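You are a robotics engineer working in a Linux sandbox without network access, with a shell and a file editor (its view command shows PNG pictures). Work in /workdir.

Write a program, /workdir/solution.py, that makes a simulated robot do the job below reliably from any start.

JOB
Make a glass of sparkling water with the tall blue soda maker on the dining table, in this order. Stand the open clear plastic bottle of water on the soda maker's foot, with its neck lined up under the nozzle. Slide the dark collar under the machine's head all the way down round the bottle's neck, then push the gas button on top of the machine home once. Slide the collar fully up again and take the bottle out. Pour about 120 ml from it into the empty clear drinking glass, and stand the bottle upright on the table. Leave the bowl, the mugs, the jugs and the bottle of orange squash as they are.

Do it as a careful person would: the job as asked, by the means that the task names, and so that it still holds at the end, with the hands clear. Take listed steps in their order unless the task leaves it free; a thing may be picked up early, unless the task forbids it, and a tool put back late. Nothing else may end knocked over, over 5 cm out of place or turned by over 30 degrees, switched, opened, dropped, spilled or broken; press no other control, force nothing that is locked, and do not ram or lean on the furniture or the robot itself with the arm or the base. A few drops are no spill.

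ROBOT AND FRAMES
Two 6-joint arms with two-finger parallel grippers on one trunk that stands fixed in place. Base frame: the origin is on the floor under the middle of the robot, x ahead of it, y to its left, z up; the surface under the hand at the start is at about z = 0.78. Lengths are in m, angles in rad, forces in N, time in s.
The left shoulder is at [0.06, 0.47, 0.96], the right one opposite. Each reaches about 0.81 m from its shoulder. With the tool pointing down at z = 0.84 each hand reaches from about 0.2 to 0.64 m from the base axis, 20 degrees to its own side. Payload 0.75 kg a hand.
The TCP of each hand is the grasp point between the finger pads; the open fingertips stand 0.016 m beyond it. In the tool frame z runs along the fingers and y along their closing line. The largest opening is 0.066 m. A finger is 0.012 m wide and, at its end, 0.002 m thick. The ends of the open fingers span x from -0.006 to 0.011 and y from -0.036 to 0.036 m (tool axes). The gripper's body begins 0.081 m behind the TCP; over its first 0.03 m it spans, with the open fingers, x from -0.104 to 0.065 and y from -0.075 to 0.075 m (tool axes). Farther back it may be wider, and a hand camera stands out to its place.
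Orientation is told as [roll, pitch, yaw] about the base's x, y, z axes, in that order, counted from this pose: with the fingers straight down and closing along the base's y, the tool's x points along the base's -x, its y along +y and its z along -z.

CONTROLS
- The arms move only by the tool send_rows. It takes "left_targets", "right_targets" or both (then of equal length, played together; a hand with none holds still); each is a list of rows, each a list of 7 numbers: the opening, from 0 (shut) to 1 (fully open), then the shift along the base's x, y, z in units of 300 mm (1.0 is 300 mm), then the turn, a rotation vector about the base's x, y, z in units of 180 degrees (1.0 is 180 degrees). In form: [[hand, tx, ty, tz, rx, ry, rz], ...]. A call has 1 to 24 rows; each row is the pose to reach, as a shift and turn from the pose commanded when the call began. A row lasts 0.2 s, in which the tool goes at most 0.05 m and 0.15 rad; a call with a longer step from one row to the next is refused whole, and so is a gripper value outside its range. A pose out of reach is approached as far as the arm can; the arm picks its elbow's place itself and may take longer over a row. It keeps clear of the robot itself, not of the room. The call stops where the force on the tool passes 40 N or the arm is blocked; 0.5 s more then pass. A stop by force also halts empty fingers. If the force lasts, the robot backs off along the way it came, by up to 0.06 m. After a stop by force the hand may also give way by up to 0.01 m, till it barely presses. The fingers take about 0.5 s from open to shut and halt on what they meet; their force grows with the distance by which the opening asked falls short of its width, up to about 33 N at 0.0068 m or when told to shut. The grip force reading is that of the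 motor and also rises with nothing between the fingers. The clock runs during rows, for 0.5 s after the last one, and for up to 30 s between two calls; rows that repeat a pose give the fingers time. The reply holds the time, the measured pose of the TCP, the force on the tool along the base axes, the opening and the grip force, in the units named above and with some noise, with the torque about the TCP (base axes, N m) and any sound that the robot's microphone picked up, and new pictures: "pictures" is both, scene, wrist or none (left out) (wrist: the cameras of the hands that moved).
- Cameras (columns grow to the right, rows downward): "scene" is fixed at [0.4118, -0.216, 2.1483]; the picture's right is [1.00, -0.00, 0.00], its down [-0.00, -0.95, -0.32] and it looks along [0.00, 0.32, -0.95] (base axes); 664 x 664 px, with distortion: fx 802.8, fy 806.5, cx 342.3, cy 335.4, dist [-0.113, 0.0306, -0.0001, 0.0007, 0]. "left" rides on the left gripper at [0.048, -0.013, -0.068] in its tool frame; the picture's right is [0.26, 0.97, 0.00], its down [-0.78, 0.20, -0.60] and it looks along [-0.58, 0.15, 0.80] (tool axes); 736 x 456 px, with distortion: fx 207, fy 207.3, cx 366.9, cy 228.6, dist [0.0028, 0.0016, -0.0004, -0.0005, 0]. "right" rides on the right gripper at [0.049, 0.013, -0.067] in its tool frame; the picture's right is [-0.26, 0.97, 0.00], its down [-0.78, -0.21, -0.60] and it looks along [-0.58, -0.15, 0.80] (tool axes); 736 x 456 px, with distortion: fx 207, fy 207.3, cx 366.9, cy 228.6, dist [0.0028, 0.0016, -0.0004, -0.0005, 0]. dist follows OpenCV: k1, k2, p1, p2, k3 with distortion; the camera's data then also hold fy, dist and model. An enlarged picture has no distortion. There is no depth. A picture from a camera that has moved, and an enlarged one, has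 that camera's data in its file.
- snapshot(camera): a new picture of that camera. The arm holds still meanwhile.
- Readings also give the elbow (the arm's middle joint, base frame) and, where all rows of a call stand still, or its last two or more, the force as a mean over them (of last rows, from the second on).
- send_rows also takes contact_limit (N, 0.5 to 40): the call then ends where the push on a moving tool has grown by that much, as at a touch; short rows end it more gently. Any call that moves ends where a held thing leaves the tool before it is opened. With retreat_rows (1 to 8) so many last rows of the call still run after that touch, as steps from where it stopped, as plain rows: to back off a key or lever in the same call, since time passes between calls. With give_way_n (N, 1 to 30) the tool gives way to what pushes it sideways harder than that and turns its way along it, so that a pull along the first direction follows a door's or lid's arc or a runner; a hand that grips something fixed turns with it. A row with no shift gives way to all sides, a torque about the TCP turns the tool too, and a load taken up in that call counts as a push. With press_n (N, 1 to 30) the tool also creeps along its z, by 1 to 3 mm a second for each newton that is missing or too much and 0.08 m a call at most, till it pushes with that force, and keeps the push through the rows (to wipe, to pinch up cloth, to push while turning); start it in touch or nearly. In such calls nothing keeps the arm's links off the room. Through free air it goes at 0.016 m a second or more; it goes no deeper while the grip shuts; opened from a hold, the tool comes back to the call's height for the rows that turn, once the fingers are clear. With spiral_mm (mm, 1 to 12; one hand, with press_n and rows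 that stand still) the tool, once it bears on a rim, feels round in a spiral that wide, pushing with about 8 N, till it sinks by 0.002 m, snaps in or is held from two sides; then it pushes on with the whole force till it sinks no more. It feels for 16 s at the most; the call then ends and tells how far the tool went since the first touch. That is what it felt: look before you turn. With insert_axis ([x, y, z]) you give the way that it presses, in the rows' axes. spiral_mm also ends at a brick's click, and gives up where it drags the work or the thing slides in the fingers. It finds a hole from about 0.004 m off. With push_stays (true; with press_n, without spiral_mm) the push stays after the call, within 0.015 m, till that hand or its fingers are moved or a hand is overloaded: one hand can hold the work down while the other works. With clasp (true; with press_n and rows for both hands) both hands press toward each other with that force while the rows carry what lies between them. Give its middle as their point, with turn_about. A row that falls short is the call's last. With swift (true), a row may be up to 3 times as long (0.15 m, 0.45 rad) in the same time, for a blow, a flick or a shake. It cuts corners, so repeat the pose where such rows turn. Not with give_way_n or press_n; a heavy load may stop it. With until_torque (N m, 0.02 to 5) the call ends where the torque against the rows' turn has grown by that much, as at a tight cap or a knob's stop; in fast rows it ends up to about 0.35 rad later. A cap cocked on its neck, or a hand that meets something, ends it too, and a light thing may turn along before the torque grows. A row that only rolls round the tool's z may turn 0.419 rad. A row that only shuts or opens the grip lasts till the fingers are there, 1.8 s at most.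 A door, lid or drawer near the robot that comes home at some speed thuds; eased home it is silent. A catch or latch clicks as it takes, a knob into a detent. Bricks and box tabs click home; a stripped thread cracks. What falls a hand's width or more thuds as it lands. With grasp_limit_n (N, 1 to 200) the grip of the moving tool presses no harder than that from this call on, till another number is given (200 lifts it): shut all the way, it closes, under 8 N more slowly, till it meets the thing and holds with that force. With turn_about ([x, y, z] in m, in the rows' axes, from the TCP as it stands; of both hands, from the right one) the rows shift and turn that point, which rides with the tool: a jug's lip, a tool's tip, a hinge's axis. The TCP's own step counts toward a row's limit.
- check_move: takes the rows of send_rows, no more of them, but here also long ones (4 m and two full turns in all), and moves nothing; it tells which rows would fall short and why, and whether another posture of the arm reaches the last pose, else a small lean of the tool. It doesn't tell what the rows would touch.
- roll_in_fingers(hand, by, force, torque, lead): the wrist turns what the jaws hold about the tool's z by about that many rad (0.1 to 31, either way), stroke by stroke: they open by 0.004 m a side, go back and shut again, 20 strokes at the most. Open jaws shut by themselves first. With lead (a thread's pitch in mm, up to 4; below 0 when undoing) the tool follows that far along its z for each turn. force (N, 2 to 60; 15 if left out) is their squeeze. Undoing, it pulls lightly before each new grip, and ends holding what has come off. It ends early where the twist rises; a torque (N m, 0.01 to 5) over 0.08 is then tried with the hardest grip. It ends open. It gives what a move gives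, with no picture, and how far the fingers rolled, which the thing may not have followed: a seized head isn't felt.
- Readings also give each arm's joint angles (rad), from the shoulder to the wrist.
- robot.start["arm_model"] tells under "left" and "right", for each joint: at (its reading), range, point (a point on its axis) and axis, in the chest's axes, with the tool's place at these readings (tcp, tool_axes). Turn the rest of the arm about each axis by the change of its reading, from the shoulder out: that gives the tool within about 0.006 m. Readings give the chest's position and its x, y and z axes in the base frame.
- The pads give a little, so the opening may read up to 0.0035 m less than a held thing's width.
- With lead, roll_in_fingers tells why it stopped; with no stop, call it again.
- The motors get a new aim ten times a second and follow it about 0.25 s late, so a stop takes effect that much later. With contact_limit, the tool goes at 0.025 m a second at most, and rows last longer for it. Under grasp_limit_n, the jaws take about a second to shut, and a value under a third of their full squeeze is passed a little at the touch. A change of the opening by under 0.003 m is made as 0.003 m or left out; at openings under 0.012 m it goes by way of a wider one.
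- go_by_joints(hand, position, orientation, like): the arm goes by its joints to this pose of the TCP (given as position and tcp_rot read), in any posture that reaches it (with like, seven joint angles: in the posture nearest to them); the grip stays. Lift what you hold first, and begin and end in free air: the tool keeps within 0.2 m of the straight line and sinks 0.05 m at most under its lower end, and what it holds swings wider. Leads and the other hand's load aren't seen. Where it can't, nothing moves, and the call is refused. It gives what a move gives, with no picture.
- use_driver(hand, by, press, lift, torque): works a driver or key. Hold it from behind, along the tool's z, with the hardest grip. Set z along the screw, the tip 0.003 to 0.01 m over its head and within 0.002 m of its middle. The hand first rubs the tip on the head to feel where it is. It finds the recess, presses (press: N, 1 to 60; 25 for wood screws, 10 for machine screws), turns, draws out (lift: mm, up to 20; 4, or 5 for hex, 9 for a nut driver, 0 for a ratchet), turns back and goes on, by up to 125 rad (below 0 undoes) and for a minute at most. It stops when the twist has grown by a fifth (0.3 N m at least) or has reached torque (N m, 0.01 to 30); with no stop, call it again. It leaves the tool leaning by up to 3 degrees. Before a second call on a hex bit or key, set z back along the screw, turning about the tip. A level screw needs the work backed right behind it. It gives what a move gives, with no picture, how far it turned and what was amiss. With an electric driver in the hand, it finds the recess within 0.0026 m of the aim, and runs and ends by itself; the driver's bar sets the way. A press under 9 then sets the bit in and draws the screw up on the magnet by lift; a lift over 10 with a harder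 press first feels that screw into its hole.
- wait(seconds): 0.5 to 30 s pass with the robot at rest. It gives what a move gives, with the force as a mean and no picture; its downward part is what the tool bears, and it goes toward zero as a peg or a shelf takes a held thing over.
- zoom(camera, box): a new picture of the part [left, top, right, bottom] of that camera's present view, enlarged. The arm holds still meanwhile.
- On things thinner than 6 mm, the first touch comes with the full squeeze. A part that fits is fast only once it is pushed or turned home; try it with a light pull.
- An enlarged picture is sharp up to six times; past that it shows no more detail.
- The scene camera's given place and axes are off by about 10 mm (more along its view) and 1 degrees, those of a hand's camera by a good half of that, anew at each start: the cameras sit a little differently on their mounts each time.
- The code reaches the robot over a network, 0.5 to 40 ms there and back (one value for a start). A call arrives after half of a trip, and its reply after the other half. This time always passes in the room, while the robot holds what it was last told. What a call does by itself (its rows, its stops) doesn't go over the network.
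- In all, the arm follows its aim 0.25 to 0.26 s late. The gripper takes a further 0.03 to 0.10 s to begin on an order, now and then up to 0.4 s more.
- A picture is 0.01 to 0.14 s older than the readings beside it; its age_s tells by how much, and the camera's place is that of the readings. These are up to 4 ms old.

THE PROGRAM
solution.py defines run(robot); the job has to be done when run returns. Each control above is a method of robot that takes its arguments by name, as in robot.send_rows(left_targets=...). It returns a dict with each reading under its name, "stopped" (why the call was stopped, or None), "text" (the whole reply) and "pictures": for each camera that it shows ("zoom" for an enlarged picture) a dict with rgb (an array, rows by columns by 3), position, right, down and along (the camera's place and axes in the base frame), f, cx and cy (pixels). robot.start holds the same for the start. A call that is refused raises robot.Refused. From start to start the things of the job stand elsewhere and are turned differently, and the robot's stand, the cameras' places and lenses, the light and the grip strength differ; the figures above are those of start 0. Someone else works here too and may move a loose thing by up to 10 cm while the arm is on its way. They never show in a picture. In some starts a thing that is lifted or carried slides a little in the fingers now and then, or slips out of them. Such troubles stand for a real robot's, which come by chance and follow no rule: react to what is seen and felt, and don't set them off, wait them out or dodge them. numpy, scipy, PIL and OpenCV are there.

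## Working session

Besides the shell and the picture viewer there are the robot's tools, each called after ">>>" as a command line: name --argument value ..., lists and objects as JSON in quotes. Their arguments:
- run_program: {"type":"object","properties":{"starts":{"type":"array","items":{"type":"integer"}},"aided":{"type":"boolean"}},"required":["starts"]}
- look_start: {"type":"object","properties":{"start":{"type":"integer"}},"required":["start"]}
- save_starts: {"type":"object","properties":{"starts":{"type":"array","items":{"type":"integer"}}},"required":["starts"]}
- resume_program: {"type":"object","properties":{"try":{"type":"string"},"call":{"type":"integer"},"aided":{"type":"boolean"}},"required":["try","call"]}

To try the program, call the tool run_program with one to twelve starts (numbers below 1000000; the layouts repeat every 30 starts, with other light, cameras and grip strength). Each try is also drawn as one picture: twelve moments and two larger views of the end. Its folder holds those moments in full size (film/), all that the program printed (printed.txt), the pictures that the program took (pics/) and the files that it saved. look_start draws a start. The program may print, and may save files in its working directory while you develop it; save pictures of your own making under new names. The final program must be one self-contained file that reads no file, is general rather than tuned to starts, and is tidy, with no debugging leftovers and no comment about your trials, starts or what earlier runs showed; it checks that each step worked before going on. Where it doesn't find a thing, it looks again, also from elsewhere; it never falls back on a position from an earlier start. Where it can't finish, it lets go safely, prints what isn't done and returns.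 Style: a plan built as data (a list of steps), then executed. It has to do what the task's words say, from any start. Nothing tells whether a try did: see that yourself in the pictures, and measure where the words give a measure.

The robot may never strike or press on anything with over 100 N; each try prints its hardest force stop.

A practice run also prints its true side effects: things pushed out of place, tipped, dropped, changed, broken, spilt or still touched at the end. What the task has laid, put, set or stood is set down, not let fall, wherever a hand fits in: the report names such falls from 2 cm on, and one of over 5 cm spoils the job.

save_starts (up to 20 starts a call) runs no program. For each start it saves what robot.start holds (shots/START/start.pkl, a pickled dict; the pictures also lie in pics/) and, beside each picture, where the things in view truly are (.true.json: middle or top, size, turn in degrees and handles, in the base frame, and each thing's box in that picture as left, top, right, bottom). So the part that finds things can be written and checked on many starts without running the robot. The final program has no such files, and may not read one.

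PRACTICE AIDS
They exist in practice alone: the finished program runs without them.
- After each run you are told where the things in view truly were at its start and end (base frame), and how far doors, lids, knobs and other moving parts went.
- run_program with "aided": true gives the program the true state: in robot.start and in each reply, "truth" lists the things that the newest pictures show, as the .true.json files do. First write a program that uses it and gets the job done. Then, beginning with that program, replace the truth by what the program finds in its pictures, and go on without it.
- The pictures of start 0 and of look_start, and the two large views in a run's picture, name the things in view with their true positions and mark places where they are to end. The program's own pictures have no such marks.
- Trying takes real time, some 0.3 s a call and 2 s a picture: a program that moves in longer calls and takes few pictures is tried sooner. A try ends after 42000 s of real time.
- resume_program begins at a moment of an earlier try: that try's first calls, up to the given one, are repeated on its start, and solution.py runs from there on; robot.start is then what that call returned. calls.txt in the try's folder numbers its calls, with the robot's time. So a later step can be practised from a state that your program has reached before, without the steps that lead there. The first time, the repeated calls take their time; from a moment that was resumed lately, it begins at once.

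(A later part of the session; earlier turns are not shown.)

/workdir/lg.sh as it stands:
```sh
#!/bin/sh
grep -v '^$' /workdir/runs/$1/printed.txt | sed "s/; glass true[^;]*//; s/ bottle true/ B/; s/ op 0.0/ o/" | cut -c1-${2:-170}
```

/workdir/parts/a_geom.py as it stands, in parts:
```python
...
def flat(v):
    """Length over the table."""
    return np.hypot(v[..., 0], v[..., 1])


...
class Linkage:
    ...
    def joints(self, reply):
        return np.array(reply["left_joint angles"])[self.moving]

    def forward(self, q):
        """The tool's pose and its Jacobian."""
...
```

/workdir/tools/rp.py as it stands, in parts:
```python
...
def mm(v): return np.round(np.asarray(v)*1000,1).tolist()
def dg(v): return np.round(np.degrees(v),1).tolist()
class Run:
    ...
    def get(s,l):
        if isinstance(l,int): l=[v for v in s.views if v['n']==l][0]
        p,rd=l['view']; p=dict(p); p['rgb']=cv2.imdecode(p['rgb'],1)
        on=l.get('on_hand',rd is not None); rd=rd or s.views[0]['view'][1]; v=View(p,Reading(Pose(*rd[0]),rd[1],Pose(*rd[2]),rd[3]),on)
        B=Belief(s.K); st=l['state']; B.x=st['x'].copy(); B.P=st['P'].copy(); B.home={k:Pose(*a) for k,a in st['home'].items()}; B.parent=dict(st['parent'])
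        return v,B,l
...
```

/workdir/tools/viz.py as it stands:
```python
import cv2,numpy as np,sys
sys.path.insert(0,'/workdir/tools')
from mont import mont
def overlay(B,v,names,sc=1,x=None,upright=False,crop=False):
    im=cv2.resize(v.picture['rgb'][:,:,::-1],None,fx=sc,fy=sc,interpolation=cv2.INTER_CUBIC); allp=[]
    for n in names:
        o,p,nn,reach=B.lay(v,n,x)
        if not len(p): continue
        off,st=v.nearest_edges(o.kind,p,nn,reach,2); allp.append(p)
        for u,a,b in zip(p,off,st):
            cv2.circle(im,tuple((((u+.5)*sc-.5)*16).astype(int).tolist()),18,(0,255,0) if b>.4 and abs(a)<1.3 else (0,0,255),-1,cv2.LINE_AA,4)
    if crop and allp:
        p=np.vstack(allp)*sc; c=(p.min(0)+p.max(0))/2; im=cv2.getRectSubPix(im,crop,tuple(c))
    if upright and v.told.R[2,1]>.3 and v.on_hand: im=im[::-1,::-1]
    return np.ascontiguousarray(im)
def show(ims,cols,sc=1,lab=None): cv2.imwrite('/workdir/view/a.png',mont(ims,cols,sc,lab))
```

>>> run_program --starts '[0,6,10,2]' --aided true

```text
start 0: the program ran to its end; ended at 185 s after 164 calls; force stops 0; side effects: none; picture: runs/023_start0/film.png
truly, at the start (base frame, m): soda bottle middle [0.362, -0.013, 0.894], turned 2.0 degrees; soda maker's seat top [0.59, 0.2, 0.795], turned -90.0 degrees; soda maker collar middle [0.585, 0.2, 1.15], slid to 0.0006 (shut 0.0, open 0.095); soda maker gas button middle [0.61, 0.2, 1.236], slid to -0.0 (shut 0.0, open 0.004); juice glass middle [0.521, 0.448, 0.828], turned 114.0 degrees; dining table top [0.44, -0.08, 0.78], turned 90.0 degrees
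truly, at the end (base frame, m): soda bottle middle [0.415, 0.074, 0.894], turned 11.0 degrees; soda maker's seat top [0.59, 0.2, 0.795], turned -90.0 degrees; soda maker collar middle [0.585, 0.2, 1.15], slid to 0.0006 (shut 0.0, open 0.095); soda maker gas button middle [0.61, 0.2, 1.236], slid to -0.0 (shut 0.0, open 0.004); juice glass middle [0.521, 0.448, 0.828], turned 114.0 degrees; dining table top [0.44, -0.08, 0.78], turned 90.0 degrees; soda maker middle [0.625, 0.2, 1.006], turned -90.0 degrees; breakfast bowl middle [0.67, 0.43, 0.81], turned 90.0 degrees
truly, parts that move: soda maker collar slides from 0 (shut) to 95 (open) mm: 0.6 at the start, 0.6 to 0.6 on the way, 0.6 at the end; soda maker gas button slides from 0 (shut) to 4 (open) mm: -0 at the start, -0 to -0 on the way, -0 at the end
g<rise<stand_bottle [-298.0, 12.7, 333.3] F[2, -1, -11] pitch 5.2 roll 7.6 op 0.0658
   157 locate ('bottle',) -> 1.0 [0.79, 0.78, 0.79] base [-176.3, -124.1, 0.0] bottle true [-175.0, -126.0, 114.0] tilt 0 err [-1.3, 1.8, 0.0]; glass true [-69.0, 248.0, 48.0] tilt 0 err [6.6, -0.9, -0.4]; collar 0.0006/-0.0000
Done: stand the bottle on the table.
   158 locate ('glass',) -> 1.0 [0.92, 0.92, 0.92] bottle true [-175.0, -126.0, 114.0] tilt 0 err [-1.3, 1.8, 0.0]; glass true [-69.0, 248.0, 48.0] tilt 0 err [6.6, -0.7, -0.4]; collar 0.0006/-0.0000
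160 t181 swing<rise<AFTER [-191.7, 250.3, 366.8] F[-8, 0, -12] pitch 35.3 roll 36.5 op 0.0658
161 t183 move<AFTER [-172.7, 251.7, 186.7] F[1, 0, 7] pitch 50.4 roll 51.4 op 0.0658
   162 look () -> 1.0 [0.76] bottle true [-175.0, -126.0, 114.0] tilt 0 err [-2.0, 2.5, 0.0]; glass true [-69.0, 248.0, 48.0] tilt 0 err [5.8, -0.1, -0.4]; collar 0.0006/-0.0000
164 t184 swing<rise<AFTER [-188.4, 252.7, 358.2] F[1, 2, -9] pitch 36.5 roll 37.7 op 0.0658

start 6: the program ran to its end; ended at 203 s after 256 calls; force stops 7, the hardest at 40 N; side effects: none; picture: runs/023_start6/film.png
truly, at the start (base frame, m): soda bottle middle [0.526, -0.095, 0.894], turned -114.0 degrees; soda maker's seat top [0.59, 0.2, 0.795], turned -90.0 degrees; soda maker collar middle [0.585, 0.2, 1.15], slid to 0.0006 (shut 0.0, open 0.095); soda maker gas button middle [0.61, 0.2, 1.236], slid to -0.0 (shut 0.0, open 0.004); juice glass middle [0.391, 0.236, 0.828], turned -104.0 degrees; dining table top [0.44, -0.08, 0.78], turned 90.0 degrees
truly, at the end (base frame, m): soda bottle middle [0.548, -0.122, 0.894], turned -115.0 degrees; soda maker's seat top [0.59, 0.2, 0.795], turned -90.0 degrees; soda maker collar middle [0.585, 0.2, 1.15], slid to 0.0006 (shut 0.0, open 0.095); soda maker gas button middle [0.61, 0.2, 1.236], slid to -0.0 (shut 0.0, open 0.004); juice glass middle [0.391, 0.236, 0.828], turned -104.0 degrees; dining table top [0.44, -0.08, 0.78], turned 90.0 degrees; soda maker middle [0.625, 0.2, 1.006], turned -90.0 degrees
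truly, parts that move: soda maker collar slides from 0 (shut) to 95 (open) mm: 0.6 at the start, 0.6 to 0.6 on the way, 0.6 at the end; soda maker gas button slides from 0 (shut) to 4 (open) mm: -0 at the start, -0 to -0 on the way, -0 at the end; salad spinner lid turns from 0 (shut) to 105 (open) degrees: -0 at the start, -0 to -0 on the way, -0 at the end; salad spinner basket turns from 0 (shut) to 360 (open) degrees: -0 at the start, -0 to -0 on the way, -0 at the end; salad spinner crank turns from 0 (shut) to 360 (open) degrees: -0 at the start, -0 to -0 on the way, -0 at the end
8 op 0.066
247 t197 swing<rise<recover [-236.2, 119.0, 340.1] F[7, -3, 1] pitch 4.5 roll 7.5 op 0.066
   249 look () -> 1.0 [0.71, 0.88] bottle true [-42.0, -322.0, 114.0] tilt 0 err [-3.0, 0.0, 0.5]; glass true [-199.0, 36.0, 48.0] tilt 0 err [-0.3, -0.3, -0.2]; collar 0.0006/-0.0000
Not done: pour 120 ml into the glass; stand the bottle on the table.
   250 locate ('glass',) -> 1.0 [0.99, 0.99, 0.99] bottle true [-42.0, -322.0, 114.0] tilt 0 err [-3.0, 0.1, 0.5]; glass true [-199.0, 36.0, 48.0] tilt 0 err [-0.3, -0.4, -0.2]; collar 0.0006/-0.0000
252 t199 swing<rise<AFTER [-372.7, -25.1, 367.5] F[-3, 8, -9] pitch 35.1 roll 35.5 op 0.066
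253 t201 move<AFTER [-390.2, 5.5, 186.6] F[1, -1, 8] pitch 50.5 roll 50.8 op 0.066
   254 look () -> 1.0 [0.85] bottle true [-42.0, -322.0, 114.0] tilt 0 err [-3.2, 0.2, 0.5]; glass true [-199.0, 36.0, 48.0] tilt 0 err [-0.2, -0.3, -0.2]; collar 0.0006/-0.0000
256 t203 swing<rise<AFTER [-260.4, 75.1, 359.7] F[1, -3, -8] pitch 36.4 roll 37.2 op 0.066

start 10: the program ran to its end; ended at 183 s after 186 calls; force stops 9, the hardest at 40 N; side effects: soda bottle is still touched; picture: runs/023_start10/film.png
truly, at the start (base frame, m): soda bottle middle [0.495, -0.121, 0.894], turned 3.0 degrees; soda maker's seat top [0.59, 0.2, 0.795], turned -90.0 degrees; soda maker collar middle [0.585, 0.2, 1.15], slid to 0.0006 (shut 0.0, open 0.095); soda maker gas button middle [0.61, 0.2, 1.236], slid to -0.0 (shut 0.0, open 0.004); juice glass middle [0.444, 0.412, 0.828], turned 83.0 degrees; dining table top [0.44, -0.08, 0.78], turned 90.0 degrees
truly, at the end (base frame, m): soda bottle middle [0.555, -0.013, 0.897], turned 18.0 degrees; soda maker's seat top [0.59, 0.2, 0.795], turned -90.0 degrees; soda maker collar middle [0.585, 0.2, 1.15], slid to 0.0006 (shut 0.0, open 0.095); soda maker gas button middle [0.61, 0.2, 1.236], slid to -0.0 (shut 0.0, open 0.004); juice glass middle [0.444, 0.412, 0.828], turned 83.0 degrees; dining table top [0.44, -0.08, 0.78], turned 90.0 degrees; soda maker middle [0.625, 0.2, 1.006], turned -90.0 degrees; wet lettuce leaf middle [0.689, -0.092, 0.792], turned -82.0 degrees; green side plate middle [0.69, -0.13, 0.792], turned 90.0 degrees; wet lettuce leaf middle [0.689, -0.137, 0.792], turned -80.0 degrees; wet lettuce leaf middle [0.69, -0.176, 0.794], turned -89.0 degrees; lid middle [0.87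, -0.07, 1.058], turned -90.0 degrees; bottle of squash middle [0.87, -0.07, 0.921], turned -90.0 degrees; salad spinner lid middle [0.708, -0.36, 0.909], turned to -0.0 degrees (shut 0.0, open 105.0); cup of coffee beans middle [0.91, 0.06, 0.81], turned 90.0 degrees; salad spinner basket middle [0.71, -0.36, 0.828], turned to -0.0 degrees (shut 0.0, open 360.0)
truly, parts that move: soda maker collar slides from 0 (shut) to 95 (open) mm: 0.6 at the start, 0.6 to 0.6 on the way, 0.6 at the end; soda maker gas button slides from 0 (shut) to 4 (open) mm: -0 at the start, -0 to -0 on the way, -0 at the end; salad spinner lid turns from 0 (shut) to 105 (open) degrees: -0 at the start, -0 to -0 on the way, -0 at the end; salad spinner basket turns from 0 (shut) to 360 (open) degrees: -0 at the start, -0 to -0 on the way, -0 at the end; salad spinner crank turns from 0 (shut) to 360 (open) degrees: -0 at the start, -0 to -0 on the way, -0 at the end
olution.py", line 1466, in AFTER
    arm.rise(h, deg(35))
    ~~~~~~~~^^^^^^^^^^^^
  File "solution.py", line 780, in rise
    self.swing(self.solve(self.level(point, pitch), np.array([-heading, -0.3, 2.5, 0, pitch - 0.7, 0])))
    ~~~~~~~~~~^^^^^^^^^^^^^^^^^^^^^^^^^^^^^^^^^^^^^^^^^^^^^^^^^^^^^^^^^^^^^^^^^^^^^^^^^^^^^^^^^^^^^^^^^^
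  File "solution.py", line 711, in swing
    self.send(aim, self.robot.go_by_joints(hand="left", position=goal.p.tolist(),
    ~~~~~~~~~^^^^^^^^^^^^^^^^^^^^^^^^^^^^^^^^^^^^^^^^^^^^^^^^^^^^^^^^^^^^^^^^^^^^
                                           orientation=angles.tolist(), like=like.tolist()))
                                           ^^^^^^^^^^^^^^^^^^^^^^^^^^^^^^^^^^^^^^^^^^^^^^^^^
  File "solution.py", line 668, in send
    raise Failed(reply["stopped"] or "a place is out of reach")
<run_path>.Failed: stopped (left hand): the force on the tool passed its limit at 40 N (the readings are from after the stop); the commanded pose is now the measured one

start 2: the program ran to its end; ended at 179 s after 159 calls; force stops 0; side effects: none; picture: runs/023_start2/film.png
truly, at the start (base frame, m): soda bottle middle [0.355, 0.042, 0.894], turned 48.0 degrees; soda maker's seat top [0.59, 0.2, 0.795], turned -90.0 degrees; soda maker collar middle [0.585, 0.2, 1.15], slid to 0.0006 (shut 0.0, open 0.095); soda maker gas button middle [0.61, 0.2, 1.236], slid to -0.0 (shut 0.0, open 0.004); juice glass middle [0.338, 0.342, 0.828], turned 33.0 degrees; dining table top [0.44, -0.08, 0.78], turned 90.0 degrees
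truly, at the end (base frame, m): soda bottle middle [0.416, 0.168, 0.894], turned 62.0 degrees; soda maker's seat top [0.59, 0.2, 0.795], turned -90.0 degrees; soda maker collar middle [0.585, 0.2, 1.15], slid to 0.0006 (shut 0.0, open 0.095); soda maker gas button middle [0.61, 0.2, 1.236], slid to -0.0 (shut 0.0, open 0.004); juice glass middle [0.338, 0.342, 0.828], turned 32.0 degrees; dining table top [0.44, -0.08, 0.78], turned 90.0 degrees; soda maker middle [0.625, 0.2, 1.006], turned -90.0 degrees
truly, parts that move: soda maker collar slides from 0 (shut) to 95 (open) mm: 0.6 at the start, 0.6 to 0.6 on the way, 0.6 at the end; soda maker gas button slides from 0 (shut) to 4 (open) mm: -0 at the start, -0 to -0 on the way, -0 at the end
wing<rise<stand_bottle [-207.7, 98.5, 339.7] F[-10, 4, -3] pitch 4.3 roll 7.4 op 0.066
   152 locate ('bottle',) -> 1.0 [0.8, 0.8, 0.81] base [-175.1, -32.1, 0.2] bottle true [-174.0, -32.0, 114.0] tilt 0 err [-1.0, -0.1, 0.2]; glass true [-252.0, 142.0, 48.0] tilt 0 err [-0.7, -0.2, -0.4]; collar 0.0006/-0.0000
Done: stand the bottle on the table.
   153 locate ('glass',) -> 0.0 [0.21, 0.18, 0.1] bottle true [-174.0, -32.0, 114.0] tilt 0 err [-1.0, -0.1, 0.2]; glass true [-252.0, 142.0, 48.0] tilt 0 err [-0.7, -0.2, -0.4]; collar 0.0006/-0.0000
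155 t175 swing<rise<AFTER [-283.1, -4.3, 368.2] F[-4, 8, -9] pitch 35.0 roll 37.4 op 0.066
156 t178 move<AFTER [-332.5, 46.3, 188.5] F[-3, 0, 7] pitch 50.7 roll 53.1 op 0.066
   157 look () -> 1.0 [0.72] bottle true [-174.0, -32.0, 114.0] tilt 0 err [-1.0, -0.0, 0.2]; glass true [-252.0, 142.0, 48.0] tilt 0 err [-0.7, -0.1, -0.4]; collar 0.0006/-0.0000
159 t179 swing<rise<AFTER [-197.2, 118.4, 366.7] F[-9, 1, -9] pitch 35.1 roll 35.6 op 0.066
```

```bash
cd /workdir; ./lg.sh 023_start6 200 | sed 's/; collar.*//; s/the force on the tool passed its limit.*/FORCE/' | head -48; echo ======; ./lg.sh 023_start10 200 | sed 's/; collar.*//; s/the force on the tool passed its limit.*/FORCE/' | grep -v "^   " | head -60
```

```text
2 t4 swing<rise<survey [-247.3, 440.8, 340.1] F[9, 4, 4] pitch 4.6 roll 4.6 o66
   4 locate ('bottle',) -> 0.0 [0.99, 0.82, 0.1, 0.11, 0.12] collar 0.0006/-0.0000
   5 locate ('bottle',) -> 1.0 [0.86, 0.17, 0.16] base [-65.2, -300.1, 0.2] B [-64.0, -295.0, 114.0] tilt 0 err [-1.2, -5.0, 0.2]
   7 locate ('glass',) -> 1.0 [0.89, 0.29, 0.25] B [-64.0, -295.0, 114.0] tilt 0 err [-1.2, -4.5, 0.3]
8 t7 swing<rise<survey [-237.3, 119.5, 341.2] F[2, 1, 1] pitch 4.3 roll 4.3 o66
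   9 look () -> 1.0 [0.9] B [-64.0, -295.0, 114.0] tilt 0 err [-3.8, -3.7, 0.3]
Done: find the soda maker, the bottle and the glass.
   10 locate ('bottle',) -> 1.0 [0.83, 0.83, 0.8] base [-67.6, -298.7, 0.5] B [-64.0, -295.0, 114.0] tilt 0 err [-3.6, -3.5, 0.5]
11 t8 swing<rise<go<reach_neck<pick_up<pour [-243.3, 114.5, 346.3] F[-1, 0, 7] pitch 3.6 roll 4.8 o66
12 t9 swing<rise<go<reach_neck<pick_up<pour [-325.7, 11.7, 345.5] F[-1, 1, 6] pitch 3.5 roll 4.8 o66
13 t12 move<go<reach_neck<pick_up<pour [-176.7, -180.4, 216.6] F[-9, 8, 5] pitch 0.3 roll 4.5 o66
14 t13 move<settle<reach_neck<pick_up<pour [-170.0, -175.5, 219.4] F[-2, 1, -6] pitch -0.4 roll 3.5 o66
   15 locate ('bottle',) -> 1.0 [0.82, 0.82, 0.82] base [-67.4, -298.5, 0.6] B [-64.0, -295.0, 114.0] tilt 0 err [-3.4, -3.3, 0.6]
   16 look ('bottle',) -> 1.0 [0.9, 0.79] base [-72.0, -296.2, 0.6] B [-64.0, -295.0, 114.0] tilt 0 err [-8.0, -1.0, 0.6]
17 t16 move<settle<reach_neck<pick_up<pour [-116.9, -240.5, 219.5] F[-12, 13, 2] pitch -0.2 roll 3.2 o66
18 t17 move<settle<reach_neck<pick_up<pour [-117.0, -243.3, 218.6] F[-11, 13, 2] pitch -0.0 roll 3.3 o66
   19 locate ('bottle',) -> 1.0 [0.77, 0.77, 0.77] base [-71.1, -297.0, 0.7] B [-64.0, -295.0, 114.0] tilt 0 err [-7.2, -1.8, 0.7]
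   20 look ('bottle',) -> 1.0 [0.0, 0.79] base [-71.8, -296.2, 0.7] B [-64.0, -295.0, 114.0] tilt 0 err [-7.8, -1.0, 0.7]
21 t18 move<glide<reach_neck<pick_up<pour [-102.8, -261.0, 218.5] F[-11, 14, 3] pitch -0.1 roll 3.4 o66
22 t20 move<glide<reach_neck<pick_up<pour [-87.1, -278.7, 218.7] F[-13, 14, 2] pitch 0.0 roll 3.2 o66
23 t21 move<glide<reach_neck<pick_up<pour [-73.7, -297.9, 218.8] F[-16, 16, 2] pitch -0.0 roll 3.2 o66
   24 look ('bottle',) -> 1.0 [0.0, 0.82] base [-72.6, -295.5, 0.7] B [-64.0, -295.0, 114.0] tilt 0 err [-8.6, -0.3, 0.7]
25 t22 move<settle<reach_neck<pick_up<pour [-72.3, -295.1, 215.3] F[16, -18, -6] pitch 0.3 roll 3.7 o66
26 t23 move<settle<reach_neck<pick_up<pour [-71.8, -294.1, 217.7] F[12, -16, -5] pitch 0.2 roll 3.9 o66
27 t24 move<settle<reach_neck<pick_up<pour [-73.5, -296.7, 222.4] F[1, 1, -9] pitch -0.2 roll 3.4 o66
28 t25 move<settle<reach_neck<pick_up<pour [-72.9, -295.8, 220.8] F[3, -3, 6] pitch -0.4 roll 4.2 o66
29 t26 move<settle<reach_neck<pick_up<pour [-72.6, -295.2, 215.2] F[2, -4, 4] pitch 0.4 roll 3.3 o66
30 t27 set_grip<pick_up<pour [-72.5, -294.7, 214.8] F[3, -4, 3] pitch 0.5 roll 3.2 o367
31 t30 move<draw_in<pick_up<pour [-72.6, -294.1, 217.7] F[-1, 2, 1] pitch 1.9 roll 4.0 o35 !! stopped in row 12 (left hand): FORCE
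Trying to pour 120 ml into the glass: stopped in row 12 (left hand): FORCE
32 t32 move<set_down<recover [-72.8, -294.0, 218.4] F[0, 0, -3] pitch 1.5 roll 3.7 o35
33 t32 move<push<set_down<recover [-72.8, -294.2, 220.8] F[0, 0, -3] pitch 0.9 roll 3.4 o35
34 t33 push<set_down<recover [-72.7, -294.2, 222.8] F[0, 0, -1] pitch 0.3 roll 3.2 o35
35 t34 push<set_down<recover [-73.0, -294.0, 223.3] F[5, -5, 0] pitch -0.1 roll 3.0 o35
36 t35 set_grip<let_go<set_down<recover [-73.2, -294.0, 223.5] F[4, -4, -3] pitch -0.3 roll 3.0 o35
37 t37 set_grip<let_go<set_down<recover [-73.0, -293.9, 225.7] F[2, -2, -4] pitch -0.8 roll 2.9 o66
38 t38 move<glide<let_go<set_down<recover [-90.7, -270.2, 245.7] F[14, -17, -6] pitch -2.9 roll 3.4 o66
39 t40 move<glide<let_go<set_down<recover [-110.3, -245.5, 226.4] F[14, -15, -6] pitch -1.0 roll 2.8 o66
   40 look ('bottle',) -> 1.0 [0.0, 0.76] base [-71.0, -296.4, 0.6] B [-58.0, -298.0, 114.0] tilt 0 err [-13.0, 1.8, 0.6]
41 t41 move<let_go<set_down<recover [-176.5, -166.9, 226.1] F[9, -11, -7] pitch -0.8 roll 2.4 o66
42 t43 swing<rise<recover [-325.6, 9.9, 341.8] F[8, -7, 1] pitch 4.3 roll 6.0 o66
43 t44 swing<rise<recover [-242.4, 117.5, 341.2] F[10, -6, 2] pitch 4.5 roll 6.4 o66
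   45 look () -> 1.0 [0.71, 0.9] B [-58.0, -298.0, 114.0] tilt 0 err [-5.9, 1.1, 0.3]
   46 locate ('bottle',) -> 1.0 [0.8, 0.8, 0.8] base [-59.5, -300.2, 0.4] B [-58.0, -298.0, 114.0] tilt 0 err [-1.5, -2.1, 0.4]
47 t46 swing<rise<go<reach_neck<pick_up<pour [-236.1, 117.4, 341.5] F[10, -4, 4] pitch 4.4 roll 5.8 o66
48 t47 swing<rise<go<reach_neck<pick_up<pour [-321.2, 10.8, 342.9] F[5, -4, 3] pitch 4.1 roll 5.5 o66
49 t50 move<go<reach_neck<pick_up<pour [-166.7, -180.0, 216.0] F[-8, 10, 3] pitch 0.3 roll 3.3 o66
50 t51 move<settle<reach_neck<pick_up<pour [-164.4, -179.0, 219.0] F[2, -2, -8] pitch -0.4 roll 2.8 o66
======
2 t4 swing<rise<survey [-218.3, 445.0, 339.8] F[10, 7, 5] pitch 4.9 roll 4.9 o659
10 t7 swing<rise<survey [-192.0, 115.7, 343.3] F[0, 0, -1] pitch 3.9 roll 3.9 o659
Done: find the soda maker, the bottle and the glass.
13 t9 swing<rise<go<reach_neck<pick_up<pour [-218.5, 96.2, 338.1] F[-12, 4, -5] pitch 4.6 roll 4.6 o659
14 t10 swing<rise<go<reach_neck<pick_up<pour [-313.8, -10.6, 340.8] F[-4, 7, 0] pitch 4.3 roll 4.4 o659
15 t13 move<go<reach_neck<pick_up<pour [-188.4, -195.1, 213.9] F[-8, 12, 5] pitch 0.3 roll 2.7 o659
16 t14 move<settle<reach_neck<pick_up<pour [-185.4, -194.6, 215.7] F[-3, 2, -11] pitch 0.3 roll 2.6 o659
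19 t17 move<settle<reach_neck<pick_up<pour [-136.5, -263.4, 222.8] F[-12, 14, 3] pitch -0.6 roll 2.5 o659
20 t18 move<settle<reach_neck<pick_up<pour [-136.6, -264.2, 217.5] F[-10, 16, 3] pitch -0.2 roll 1.8 o659
23 t19 move<glide<reach_neck<pick_up<pour [-123.8, -284.4, 214.0] F[-13, 16, 2] pitch 0.3 roll 1.9 o659
24 t20 move<glide<reach_neck<pick_up<pour [-111.1, -301.8, 216.8] F[-14, 18, 2] pitch 0.0 roll 2.2 o659
25 t22 move<glide<reach_neck<pick_up<pour [-97.6, -318.9, 218.7] F[-14, 19, 1] pitch 0.0 roll 2.5 o659
27 t23 move<settle<reach_neck<pick_up<pour [-96.8, -324.1, 218.1] F[-16, 20, 3] pitch 0.2 roll 2.7 o659
28 t24 set_grip<pick_up<pour [-96.5, -324.2, 218.0] F[-11, 15, 3] pitch 0.1 roll 2.8 o371
29 t27 move<draw_in<pick_up<pour [-96.6, -324.0, 218.8] F[3, -4, 2] pitch 2.0 roll 1.7 o371 !! stopped in row 12 (left hand): FORCE
Trying to pour 120 ml into the glass: stopped in row 12 (left hand): FORCE
31 t29 move<set_down<recover [-96.5, -324.1, 221.7] F[-1, -1, -3] pitch 1.0 roll 2.2 o371
32 t30 move<push<set_down<recover [-96.9, -324.3, 223.7] F[-2, 1, -3] pitch 0.4 roll 2.5 o371
33 t31 push<set_down<recover [-97.1, -324.0, 224.7] F[-1, 0, -1] pitch 0.0 roll 2.8 o371
34 t32 push<set_down<recover [-97.0, -324.3, 226.5] F[1, -4, 1] pitch -0.6 roll 3.3 o371
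35 t33 push<set_down<recover [-97.1, -323.9, 227.1] F[3, -7, 2] pitch -0.9 roll 3.6 o371
36 t34 push<set_down<recover [-97.2, -323.9, 223.5] F[4, -4, 3] pitch -0.9 roll 3.6 o371
37 t34 push<set_down<recover [-97.3, -323.7, 219.8] F[-2, 1, 2] pitch -0.8 roll 3.5 o371
38 t35 push<set_down<recover [-97.6, -323.3, 219.8] F[4, -5, 3] pitch -1.4 roll 4.0 o371
39 t36 push<set_down<recover [-97.6, -323.3, 219.7] F[0, 0, 5] pitch -1.8 roll 4.4 o371
40 t37 push<set_down<recover [-97.6, -323.3, 219.6] F[-2, 3, 6] pitch -2.1 roll 4.7 o371
41 t38 push<set_down<recover [-97.6, -323.3, 219.5] F[-8, 11, 8] pitch -2.5 roll 5.1 o371
42 t40 set_grip<let_go<set_down<recover [-97.3, -323.2, 219.9] F[-4, 7, -3] pitch -2.8 roll 5.4 o371
43 t41 set_grip<let_go<set_down<recover [-97.2, -323.2, 222.0] F[-4, 6, -2] pitch -3.2 roll 5.8 o659
44 t43 move<glide<let_go<set_down<recover [-108.5, -308.3, 239.1] F[15, -21, -6] pitch -5.4 roll 7.9 o659
45 t44 move<glide<let_go<set_down<recover [-121.8, -289.4, 223.7] F[14, -19, -6] pitch -3.6 roll 6.0 o659
46 t45 move<glide<let_go<set_down<recover [-129.5, -274.1, 223.4] F[12, -18, -6] pitch -3.6 roll 6.1 o659
48 t47 move<let_go<set_down<recover [-189.8, -194.0, 219.8] F[10, -13, -7] pitch -3.0 roll 5.7 o659
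49 t49 swing<rise<recover [-318.1, -14.8, 341.1] F[8, -12, 1] pitch 4.3 roll 2.9 o659
50 t50 swing<rise<recover [-212.9, 107.8, 338.4] F[9, -6, 3] pitch 4.8 roll 3.3 o659
54 t51 swing<rise<go<reach_neck<pick_up<pour [-203.3, 115.9, 339.7] F[-10, 6, -6] pitch 4.2 roll 5.1 o659
55 t53 swing<rise<go<reach_neck<pick_up<pour [-308.0, -1.3, 340.4] F[-3, 5, -6] pitch 4.4 roll 5.3 o659
56 t56 move<go<reach_neck<pick_up<pour [-181.8, -196.1, 213.1] F[-7, 12, 6] pitch 0.6 roll 3.6 o659
57 t57 move<settle<reach_neck<pick_up<pour [-177.1, -196.7, 217.2] F[0, 3, -9] pitch 0.3 roll 2.7 o659
60 t59 move<settle<reach_neck<pick_up<pour [-128.9, -266.9, 224.7] F[-12, 17, 2] pitch -0.5 roll 4.3 o659
61 t60 move<settle<reach_neck<pick_up<pour [-129.6, -269.3, 218.1] F[-8, 11, 5] pitch -0.2 roll 4.2 o659
64 t62 move<glide<reach_neck<pick_up<pour [-116.0, -289.0, 219.0] F[-13, 17, 2] pitch -0.1 roll 4.0 o659
65 t63 move<glide<reach_neck<pick_up<pour [-104.5, -308.6, 217.2] F[-15, 18, 2] pitch -0.0 roll 3.5 o659
66 t64 move<glide<reach_neck<pick_up<pour [-90.1, -328.3, 219.8] F[-16, 21, 3] pitch 0.0 roll 3.4 o659
68 t65 move<settle<reach_neck<pick_up<pour [-89.7, -329.6, 218.2] F[-14, 20, 4] pitch 0.2 roll 3.6 o659
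69 t67 set_grip<pick_up<pour [-89.7, -330.3, 219.3] F[-13, 20, 3] pitch -0.4 roll 4.0 o347
70 t70 move<draw_in<pick_up<pour [-91.1, -330.7, 219.3] F[2, -2, 1] pitch 1.1 roll 2.9 o347 !! stopped in row 11 (left hand): FORCE
Trying to pour 120 ml into the glass: stopped in row 11 (left hand): FORCE
75 t72 move<set_down<recover [-91.4, -330.6, 221.0] F[6, -8, -4] pitch 0.6 roll 3.1 o347
76 t73 move<push<set_down<recover [-91.4, -330.8, 223.0] F[-7, 7, -4] pitch 0.1 roll 3.5 o347
77 t74 push<set_down<recover [-91.4, -330.9, 225.0] F[-4, 6, -1] pitch -0.5 roll 4.0 o347
78 t75 push<set_down<recover [-91.6, -330.8, 226.6] F[1, -2, 0] pitch -1.1 roll 4.5 o347
79 t76 set_grip<let_go<set_down<recover [-91.6, -330.7, 226.8] F[-1, 1, -4] pitch -1.3 roll 4.6 o347
80 t78 set_grip<let_go<set_down<recover [-91.3, -330.8, 228.5] F[-1, 0, -3] pitch -1.5 roll 4.8 o655
81 t79 move<glide<let_go<set_down<recover [-106.9, -307.4, 247.1] F[17, -22, -5] pitch -3.6 roll 6.8 o655
82 t80 move<glide<let_go<set_down<recover [-125.4, -278.7, 228.2] F[15, -18, -7] pitch -1.8 roll 5.0 o655
84 t82 move<let_go<set_down<recover [-179.7, -196.8, 232.1] F[11, -13, -7] pitch -2.0 roll 4.9 o655
85 t84 swing<rise<recover [-308.1, -7.7, 341.1] F[10, -11, 1] pitch 4.1 roll 2.6 o655
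86 t85 swing<rise<recover [-202.6, 110.1, 337.6] F[8, -4, -4] pitch 5.0 roll 3.3 o655
90 t87 swing<rise<go<reach_neck<pick_up<pour [-209.3, 110.4, 339.1] F[-10, 6, -5] pitch 4.6 roll 4.7 o655
```

```bash
cd /workdir; cat tools/t_tau.py; python3 - <<'E'
import sys; sys.path.insert(0,'/workdir/tools')
from rp import *
R=Run('023_start6')
for l in R.log:
    if l['k']!='view' and 28<=l['n']<=39:
        r=l['r']; q=R.K.joints(r); t,J=R.K.forward(q); w=np.r_[r['left_ft_force'],r['left_ft_torque']]
        rows=np.array(l['kw']['left_targets'])
        print(l['n'],l['by'][:25],'q',np.round(q,3),'tau',np.round(J.T@w,2),'F',np.round(w[:3]),'rows',len(rows),mm(rows[-1,1:4]*.3),dg(rows[-1,4:]*np.pi))
        if l['n']==31: print(np.round(rows[:,1:4]*300,1).T, np.round(rows[:,4:]*180,1).T); print(np.round(np.linalg.inv(J.T)[:3],1))
E
```

```text
import sys, pickle, numpy as np
sys.path.insert(0,'/workdir'); 
import solution as S
run=sys.argv[1]; a,b=map(int,sys.argv[2].split('-'))
D=pickle.load(open(f'/workdir/runs/{run}/log.pkl','rb'))
L=S.Linkage(D['start'])
np.set_printoptions(precision=2,suppress=True,linewidth=200)
for l in D['log']:
    if l['k']!='view' and a<=l['n']<=b:
        r=l['r']; q=L.joints(r); t,J=L.forward(q)
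        w=np.r_[r['left_ft_force'],r['left_ft_torque']]
        print(l['n'],l['by'][:30].ljust(30),'q',np.round(q,3),'tau',J.T@w,'F',np.round(w[:3]),'rows',len(l['kw'].get('left_targets',[])))
print(L.points, L.axes, L.tool.p, L.rest, L.limits)
28 move<settle<reach_neck<pi q [ 0.862  0.819  1.162  0.049 -0.401  0.028] tau [-0.32 -3.63 -2.9  -0.03 -0.78 -0.04] F [ 3. -3.  6.] rows 4 [5.2, 2.7, -38.6] [1.7, 2.8, 0.4]
29 move<settle<reach_neck<pi q [ 0.86   0.82   1.168  0.028 -0.396  0.028] tau [ 0.98 -2.89 -2.65 -0.05 -1.08  0.06] F [ 2. -4.  4.] rows 2 [0.2, 0.6, -3.5] [1.4, -0.4, 0.0]
30 set_grip<pick_up<pour q [ 0.86   0.82   1.169  0.031 -0.394  0.021] tau [ 0.3  -2.14 -2.12  0.04 -0.77  0.07] F [ 3. -4.  3.] rows 4 [0.0, 0.0, 0.0] [0.0, 0.0, 0.0]
31 move<draw_in<pick_up<pour q [ 0.859  0.806  1.169  0.019 -0.354  0.033] tau [-0.26 -0.32  0.29  0.06  0.31  0.05] F [-1.  2.  1.] rows 13 [-8.8, 7.5, 90.6] [-2.9, -2.5, -0.3]
[[-0.2 -0.5 -0.9 -1.4 -1.9 -2.5 -3.2 -4.1 -5.  -6.  -7.1 -8.2 -8.8]
 [ 0.   0.2  0.4  0.6  0.9  1.3  1.8  2.7  3.6  4.6  5.7  6.9  7.5]
 [ 3.8 11.4 19.  26.7 34.3 41.9 49.5 57.  64.5 72.  79.5 86.9 90.6]] [[-0.2 -0.7 -1.2 -1.6 -2.1 -2.6 -2.9 -2.9 -2.9 -2.9 -2.9 -2.9 -2.9]
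 [-0.2 -0.6 -1.1 -1.5 -1.9 -2.3 -2.6 -2.6 -2.6 -2.6 -2.5 -2.5 -2.5]
 [-0.  -0.  -0.  -0.1 -0.1 -0.1 -0.1 -0.1 -0.2 -0.2 -0.2 -0.3 -0.3]]
[[-1.4  2.4 -4.6 -4.   2.2  3.6]
 [-1.2 -2.8  5.3 -3.7 -2.5  3.4]
 [-0.  -1.6 -0.6  0.1  2.2 -0.1]]
32 move<set_down<recover q [ 0.857  0.806  1.169  0.014 -0.363  0.035] tau [0.09 2.3  1.67 0.09 0.93 0.1 ] F [-0.  0. -3.] rows 5 [-0.1, 0.2, 15.7] [-1.5, -1.3, 0.0]
33 move<push<set_down<recove q [ 0.857  0.806  1.169  0.01  -0.375  0.04 ] tau [0.11 2.37 1.77 0.02 0.96 0.02] F [-0.  0. -3.] rows 2 [-0.1, -0.1, 1.4] [-0.3, -0.4, -0.0]
34 push<set_down<recover q [ 0.857  0.806  1.169  0.012 -0.384  0.04 ] tau [0.41 0.89 0.72 0.03 0.57 0.06] F [-0. -0. -1.] rows 2 [-0.0, 0.0, -4.0] [0.0, 0.0, 0.0]
35 push<set_down<recover q [ 0.857  0.806  1.175  0.012 -0.396  0.04 ] tau [-0.46  0.36 -0.74 -0.01  0.29 -0.05] F [ 5. -5.  0.] rows 2 [-0.0, 0.0, -4.0] [0.0, 0.0, 0.0]
36 set_grip<let_go<set_down< q [ 0.857  0.806  1.175  0.01  -0.4    0.04 ] tau [-0.13  2.69  1.03 -0.07  0.85 -0.08] F [ 4. -4. -3.] rows 2 [-0.3, 0.8, 11.6] [-0.9, -0.6, -0.0]
37 set_grip<let_go<set_down< q [ 0.857  0.806  1.175  0.01  -0.407  0.04 ] tau [-0.35  3.03  1.59  0.02  1.02 -0.01] F [ 2. -2. -4.] rows 4 [0.0, 0.0, 0.0] [0.0, 0.0, 0.0]
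38 move<glide<let_go<set_dow q [ 0.853  0.684  1.363  0.01  -0.51   0.037] tau [0.42 5.77 0.08 0.01 1.63 0.06] F [ 14. -17.  -6.] rows 5 [-19.2, 28.2, 21.2] [-1.7, -1.7, 0.4]
39 move<glide<let_go<set_dow q [ 0.852  0.609  1.553  0.017 -0.593  0.033] tau [-0.51  4.95 -0.53  0.04  1.46 -0.04] F [ 14. -15.  -6.] rows 4 [-20.7, 23.5, -23.2] [1.8, 1.5, 0.0]
```

```bash
cd /workdir; ls runs | tail -22; python3 - <<'E'
import sys; sys.path.insert(0,'/workdir/tools')
from rp import *
import glob
for name in sorted(glob.glob('runs/02[0-2]_start6')+glob.glob('runs/02[0-2]_start10')):
  R=Run(name[5:]); print(name); c=0
  for l in R.log:
    if l['k']!='view' and (c or 'set_grip<pick_up' in l['by']):
        c+=1
        r=l['r']; q=R.K.joints(r); t,J=R.K.forward(q); w=np.r_[r['left_ft_force'],r['left_ft_torque']]
        rows=np.array(l['kw'].get('left_targets',np.zeros((1,7))))
        print(l['n'],l['by'][:25],'z',mm(t.p[2]),'q',np.round(q,3),'tau',np.round(J.T@w,2),'F',np.round(w[:3]),'rows',len(rows),mm(rows[-1,1:4]*.3),dg(rows[-1,4:]*np.pi),bool(r['stopped']))
        if c>6: break
E
```

```text
015_start6
015_start7
015_start8
015_start9
016_start0
016_start17
016_start7
017_start0
017_start17
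017_start7
018_start7
019_start7
020_start7
021_start7
022_start2
022_start21
022_start6
022_start7
023_start0
023_start10
023_start2
023_start6
runs/022_start6
31 set_grip<pick_up<seat_bot z 998.3 q [ 0.859  0.815  1.169  0.031 -0.394  0.035] tau [-1.07  1.55 -2.21 -0.07  0.15 -0.17] F [ 15. -15.  -1.] rows 4 [0.0, 0.0, 0.0] [0.0, 0.0, 0.0] False
32 move<pick_up<seat_bottle z 998.5 q [ 0.86   0.815  1.143  0.028 -0.333  0.035] tau [-0.94 10.18  4.77  0.04  2.25 -0.05] F [  8.  -8. -14.] rows 7 [-2.0, 0.4, 46.7] [-1.4, -1.7, -0.2] False
35 move<settle<carry<seat_bo z 997.1 q [ 0.862  0.805  1.168  0.023 -0.349  0.03 ] tau [-0.19  0.07  2.31 -0.05  0.21 -0.08] F [-10.  12.  -1.] rows 5 [-4.0, 3.8, -5.4] [0.7, -0.0, 0.0] True
40 move<set_down<recover z 1007.0 q [ 0.862  0.805  1.143  0.042 -0.339  0.014] tau [-0.64 11.79  7.    0.09  3.15 -0.01] F [  4.  -3. -16.] rows 14 [-1.8, 2.1, 60.1] [-3.9, -3.3, 0.0] False
41 move<push<set_down<recove z 1014.2 q [ 0.862  0.803  1.134  0.04  -0.346  0.017] tau [0.35 2.93 3.43 0.03 1.27 0.05] F [-6.  7. -4.] rows 5 [4.0, -3.0, -31.5] [1.5, 1.4, 0.3] False
42 push<set_down<recover z 1015.8 q [ 0.862  0.803  1.134  0.04  -0.354  0.017] tau [ 0.84  0.89  1.52 -0.05  0.67  0.01] F [-4.  3. -1.] rows 2 [-0.0, 0.0, -4.0] [0.0, 0.0, 0.0] False
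43 set_grip<let_go<set_down< z 1015.3 q [ 0.862  0.803  1.133  0.038 -0.349  0.021] tau [0.04 3.27 4.53 0.08 0.95 0.06] F [-11.  13.  -6.] rows 2 [0.5, -0.6, 9.9] [-0.7, -0.6, -0.0] False
```

```bash
cd /workdir; python3 - <<'E'
import sys; sys.path.insert(0,'/workdir/tools')
from rp import *
import glob
for name in ['023_start10','023_start6']:
  R=Run(name); print(name); c=0
  for l in R.log:
    if l['k']!='view' and ('draw_in' in l['by'] or 'set_grip<pick_up' in l['by'] or 'move<pick_up' in l['by'] or 'carry' in l['by'] or (name=='023_start10' and l['n']>150)):
        c+=1
        r=l['r']; q=R.K.joints(r); t,J=R.K.forward(q); w=np.r_[r['left_ft_force'],r['left_ft_torque']]
        rows=np.array(l['kw'].get('left_targets',np.zeros((1,7))))
        print(l['n'],l['by'][:22],'z',mm(t.p[2]),'r',mm(flat(t.p-R.K.shoulder)),'q',np.round(q[[1,2,4]],3),'tau',np.round((J.T@w)[[1,2,4]],1),'F',np.round(w[:3]),'rows',len(rows),mm(rows[-1,1:4]*.3),(r['stopped'] or '')[:18])
E
```

```text
023_start10
28 set_grip<pick_up<pour z 1005.2 r 726.7 q [ 0.799  1.218 -0.487] tau [-2.9  1.1 -0.4] F [-11.  15.   3.] rows 4 [0.0, 0.0, 0.0] 
29 move<draw_in<pick_up<p z 1005.1 r 726.7 q [ 0.787  1.215 -0.436] tau [-0.9 -1.1  0.1] F [ 3. -4.  2.] rows 13 [-8.0, 11.6, 92.7] stopped in row 12 
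69 set_grip<pick_up<pour z 1009.4 r 739.1 q [ 0.843  1.129 -0.459] tau [-3.6  0.9 -1. ] F [-13.  20.   3.] rows 4 [0.0, 0.0, 0.0] 
70 move<draw_in<pick_up<p z 1008.7 r 739.0 q [ 0.834  1.129 -0.422] tau [-0.1 -0.4  0.3] F [ 2. -2.  1.] rows 13 [-8.2, 10.9, 90.2] stopped in row 11 
107 set_grip<pick_up<pour z 1007.4 r 746.8 q [ 0.873  1.072 -0.424] tau [-2.9 -0.2 -1.1] F [-10.  10.   2.] rows 4 [0.0, 0.0, 0.0] 
108 move<draw_in<pick_up<p z 1008.8 r 746.7 q [ 0.859  1.07  -0.374] tau [-0.1  0.1  0.4] F [1. 0. 1.] rows 13 [-8.6, 10.3, 90.0] stopped in row 12 
114 move<settle<carry<pour z 1033.3 r 752.3 q [ 0.848  1.004 -0.295] tau [14.1  8.1  3.3] F [  4.  -6. -19.] rows 7 [-2.8, 2.1, 85.2] 
115 move<settle<carry<pour z 1028.0 r 751.4 q [ 0.848  1.014 -0.293] tau [0.6 3.1 0.2] F [-14.  17.  -3.] rows 2 [-4.6, 3.0, 1.0] stopped in row 2 (
151 move<glide<reach_neck< z 990.2 r 707.3 q [ 0.768  1.347 -0.6  ] tau [-3.1  1.6 -1.2] F [-14.  19.   3.] rows 3 [10.0, -15.9, 6.0] 
152 move<glide<reach_neck< z 994.1 r 727.7 q [ 0.834  1.215 -0.552] tau [-3.4  1.3 -1.4] F [-15.  20.   3.] rows 3 [10.1, -16.7, 6.0] 
153 move<glide<reach_neck< z 1000.9 r 745.4 q [ 0.895  1.084 -0.503] tau [-3.2  1.3 -1.4] F [-16.  22.   2.] rows 3 [9.1, -15.5, 5.9] 
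155 set_grip<pick_up<pour z 1000.3 r 746.6 q [ 0.901  1.075 -0.501] tau [-3.6  1.  -1.1] F [-15.  21.   4.] rows 4 [0.0, 0.0, 0.0] 
156 set_grip<recover z 999.1 r 746.9 q [ 0.904  1.073 -0.501] tau [-3.3  0.6 -0.8] F [-12.  17.   4.] rows 4 [0.0, 0.0, 0.0] 
157 move<recover z 1002.4 r 594.1 q [ 0.466  1.913 -0.899] tau [ 5.4 -0.3  2.2] F [ 10. -15.  -7.] rows 9 [-93.1, 128.4, 14.9] 
158 swing<rise<recover z 1140.6 r 357.0 q [-0.618  2.531 -0.354] tau [ 2.  -2.1 -0.5] F [  8. -12.   1.] rows 1 [0.0, 0.0, 0.0] 
159 swing<rise<recover z 1138.9 r 356.2 q [-0.621  2.534 -0.347] tau [ 1.6 -1.5 -0.1] F [ 9. -5.  1.] rows 1 [0.0, 0.0, 0.0] 
163 swing<rise<go<reach_ne z 1134.1 r 356.0 q [-0.621  2.536 -0.328] tau [-1.5 -1.6 -0.9] F [-1. -1.  3.] rows 1 [0.0, 0.0, 0.0] 
164 swing<rise<go<reach_ne z 1133.3 r 357.1 q [-0.616  2.534 -0.328] tau [-2.6 -3.3 -1.3] F [0. 1. 7.] rows 1 [0.0, 0.0, 0.0] 
165 move<go<reach_neck<pic z 981.7 r 593.6 q [ 0.485  1.92  -0.866] tau [-3.4  1.3 -1.2] F [-10.  12.   5.] rows 13 [146.3, -191.8, -143.0] 
166 move<settle<reach_neck z 982.3 r 596.9 q [ 0.492  1.906 -0.862] tau [-3.3  1.4 -1.2] F [-11.  12.   5.] rows 2 [4.2, 0.4, 0.8] 
169 move<settle<reach_neck z 981.4 r 684.9 q [ 0.712  1.478 -0.656] tau [-3.6  1.5 -1.3] F [-12.  18.   4.] rows 8 [51.8, -70.0, 1.6] 
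170 move<settle<reach_neck z 979.1 r 685.2 q [ 0.716  1.477 -0.656] tau [-3.5 -2.6 -0.7] F [ 2. -2.  6.] rows 2 [-3.9, 0.7, -6.6] 
173 move<glide<reach_neck< z 988.5 r 705.5 q [ 0.759  1.358 -0.585] tau [-3.8  1.2 -1.4] F [-14.  18.   4.] rows 3 [13.1, -20.2, 14.1] 
174 move<glide<reach_neck< z 995.5 r 728.3 q [ 0.822  1.211 -0.506] tau [-3.7  1.1 -1.3] F [-15.  20.   3.] rows 3 [12.5, -18.4, 8.5] 
175 move<glide<reach_neck< z 1004.5 r 748.8 q [ 0.885  1.058 -0.421] tau [-2.5  1.8 -0.9] F [-16.  23.   1.] rows 3 [10.6, -17.4, 8.9] 
177 move<settle<reach_neck z 1006.6 r 752.8 q [ 0.899  1.025 -0.405] tau [-3.9  1.1 -1. ] F [-19.  23.   3.] rows 2 [-0.2, -3.8, 3.6] 
178 move<settle<reach_neck z 1006.6 r 751.3 q [ 0.894  1.037 -0.415] tau [6.3 0.2 2. ] F [ 19. -26.  -6.] rows 4 [-0.9, 6.9, 30.2] 
179 set_grip<pick_up<pour z 1008.0 r 751.1 q [ 0.892  1.038 -0.417] tau [ 2.3 -2.5  0.8] F [ 20. -27.  -0.] rows 4 [0.0, 0.0, 0.0] 
180 move<draw_in<pick_up<p z 1007.5 r 751.1 q [ 0.876  1.035 -0.347] tau [0.2 0.3 0.3] F [0. 1. 0.] rows 9 [-5.9, 6.9, 59.9] stopped in row 9 (
182 move<settle<set_down<r z 1009.3 r 749.2 q [ 0.867  1.049 -0.356] tau [-2.8  1.9 -0.8] F [-18.  23.   1.] rows 6 [-1.3, 16.8, 57.6] stopped in row 6 (
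185 swing<rise<AFTER z 1007.7 r 723.9 q [ 0.735  1.192 -0.204] tau [0.2 4.4 1.5] F [-16.  19.  -1.] rows 1 [0.0, 0.0, 0.0] stopped (left hand
186 swing<rise<AFTER z 1012.8 r 688.4 q [ 0.59   1.339 -0.063] tau [3.1 5.6 2.3] F [-16.   8.  -6.] rows 1 [0.0, 0.0, 0.0] stopped (left hand
023_start6
30 set_grip<pick_up<pour z 994.6 r 733.7 q [ 0.82   1.169 -0.394] tau [-2.1 -2.1 -0.8] F [ 3. -4.  3.] rows 4 [0.0, 0.0, 0.0] 
31 move<draw_in<pick_up<p z 996.9 r 732.9 q [ 0.806  1.169 -0.354] tau [-0.3  0.3  0.3] F [-1.  2.  1.] rows 13 [-8.8, 7.5, 90.6] stopped in row 12 
66 set_grip<pick_up<pour z 998.4 r 738.1 q [ 0.831  1.136 -0.375] tau [ 1.1 -2.2 -0.2] F [ 12. -15.  -1.] rows 4 [0.0, 0.0, 0.0] 
67 move<draw_in<pick_up<p z 999.4 r 736.4 q [ 0.808  1.136 -0.295] tau [-0.3  0.3  0.3] F [-2.  1.  1.] rows 9 [-6.5, 6.2, 57.2] stopped in row 9 (
72 move<settle<carry<pour z 1014.3 r 739.7 q [ 0.798  1.096 -0.236] tau [16.   8.   3.5] F [ 11. -12. -21.] rows 7 [-3.0, 1.7, 82.3] 
73 move<settle<carry<pour z 1014.3 r 739.2 q [ 0.796  1.101 -0.241] tau [ 0.4  0.3 -0.1] F [-1. -0. -1.] rows 2 [-5.0, 4.1, 8.2] stopped in row 2 (
124 set_grip<pick_up<pour z 996.2 r 752.7 q [ 0.892  1.025 -0.326] tau [-3.3 -1.8 -0.8] F [-0.  2.  4.] rows 4 [0.0, 0.0, 0.0] 
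125 move<draw_in<pick_up<p z 997.7 r 751.7 q [ 0.874  1.023 -0.26 ] tau [-0.9  0.3  0.2] F [-4.  3.  2.] rows 13 [-7.1, 8.5, 91.0] stopped in row 13 
131 move<settle<carry<pour z 1013.5 r 755.6 q [ 0.869  0.976 -0.206] tau [16.2  8.1  3.5] F [ 12. -12. -21.] rows 7 [-6.5, 0.1, 85.4] 
132 move<settle<carry<pour z 1011.1 r 754.7 q [ 0.867  0.984 -0.206] tau [0.8 0.9 0.3] F [-3.  1. -1.] rows 2 [-4.2, 3.4, 6.9] stopped in row 2 (
```

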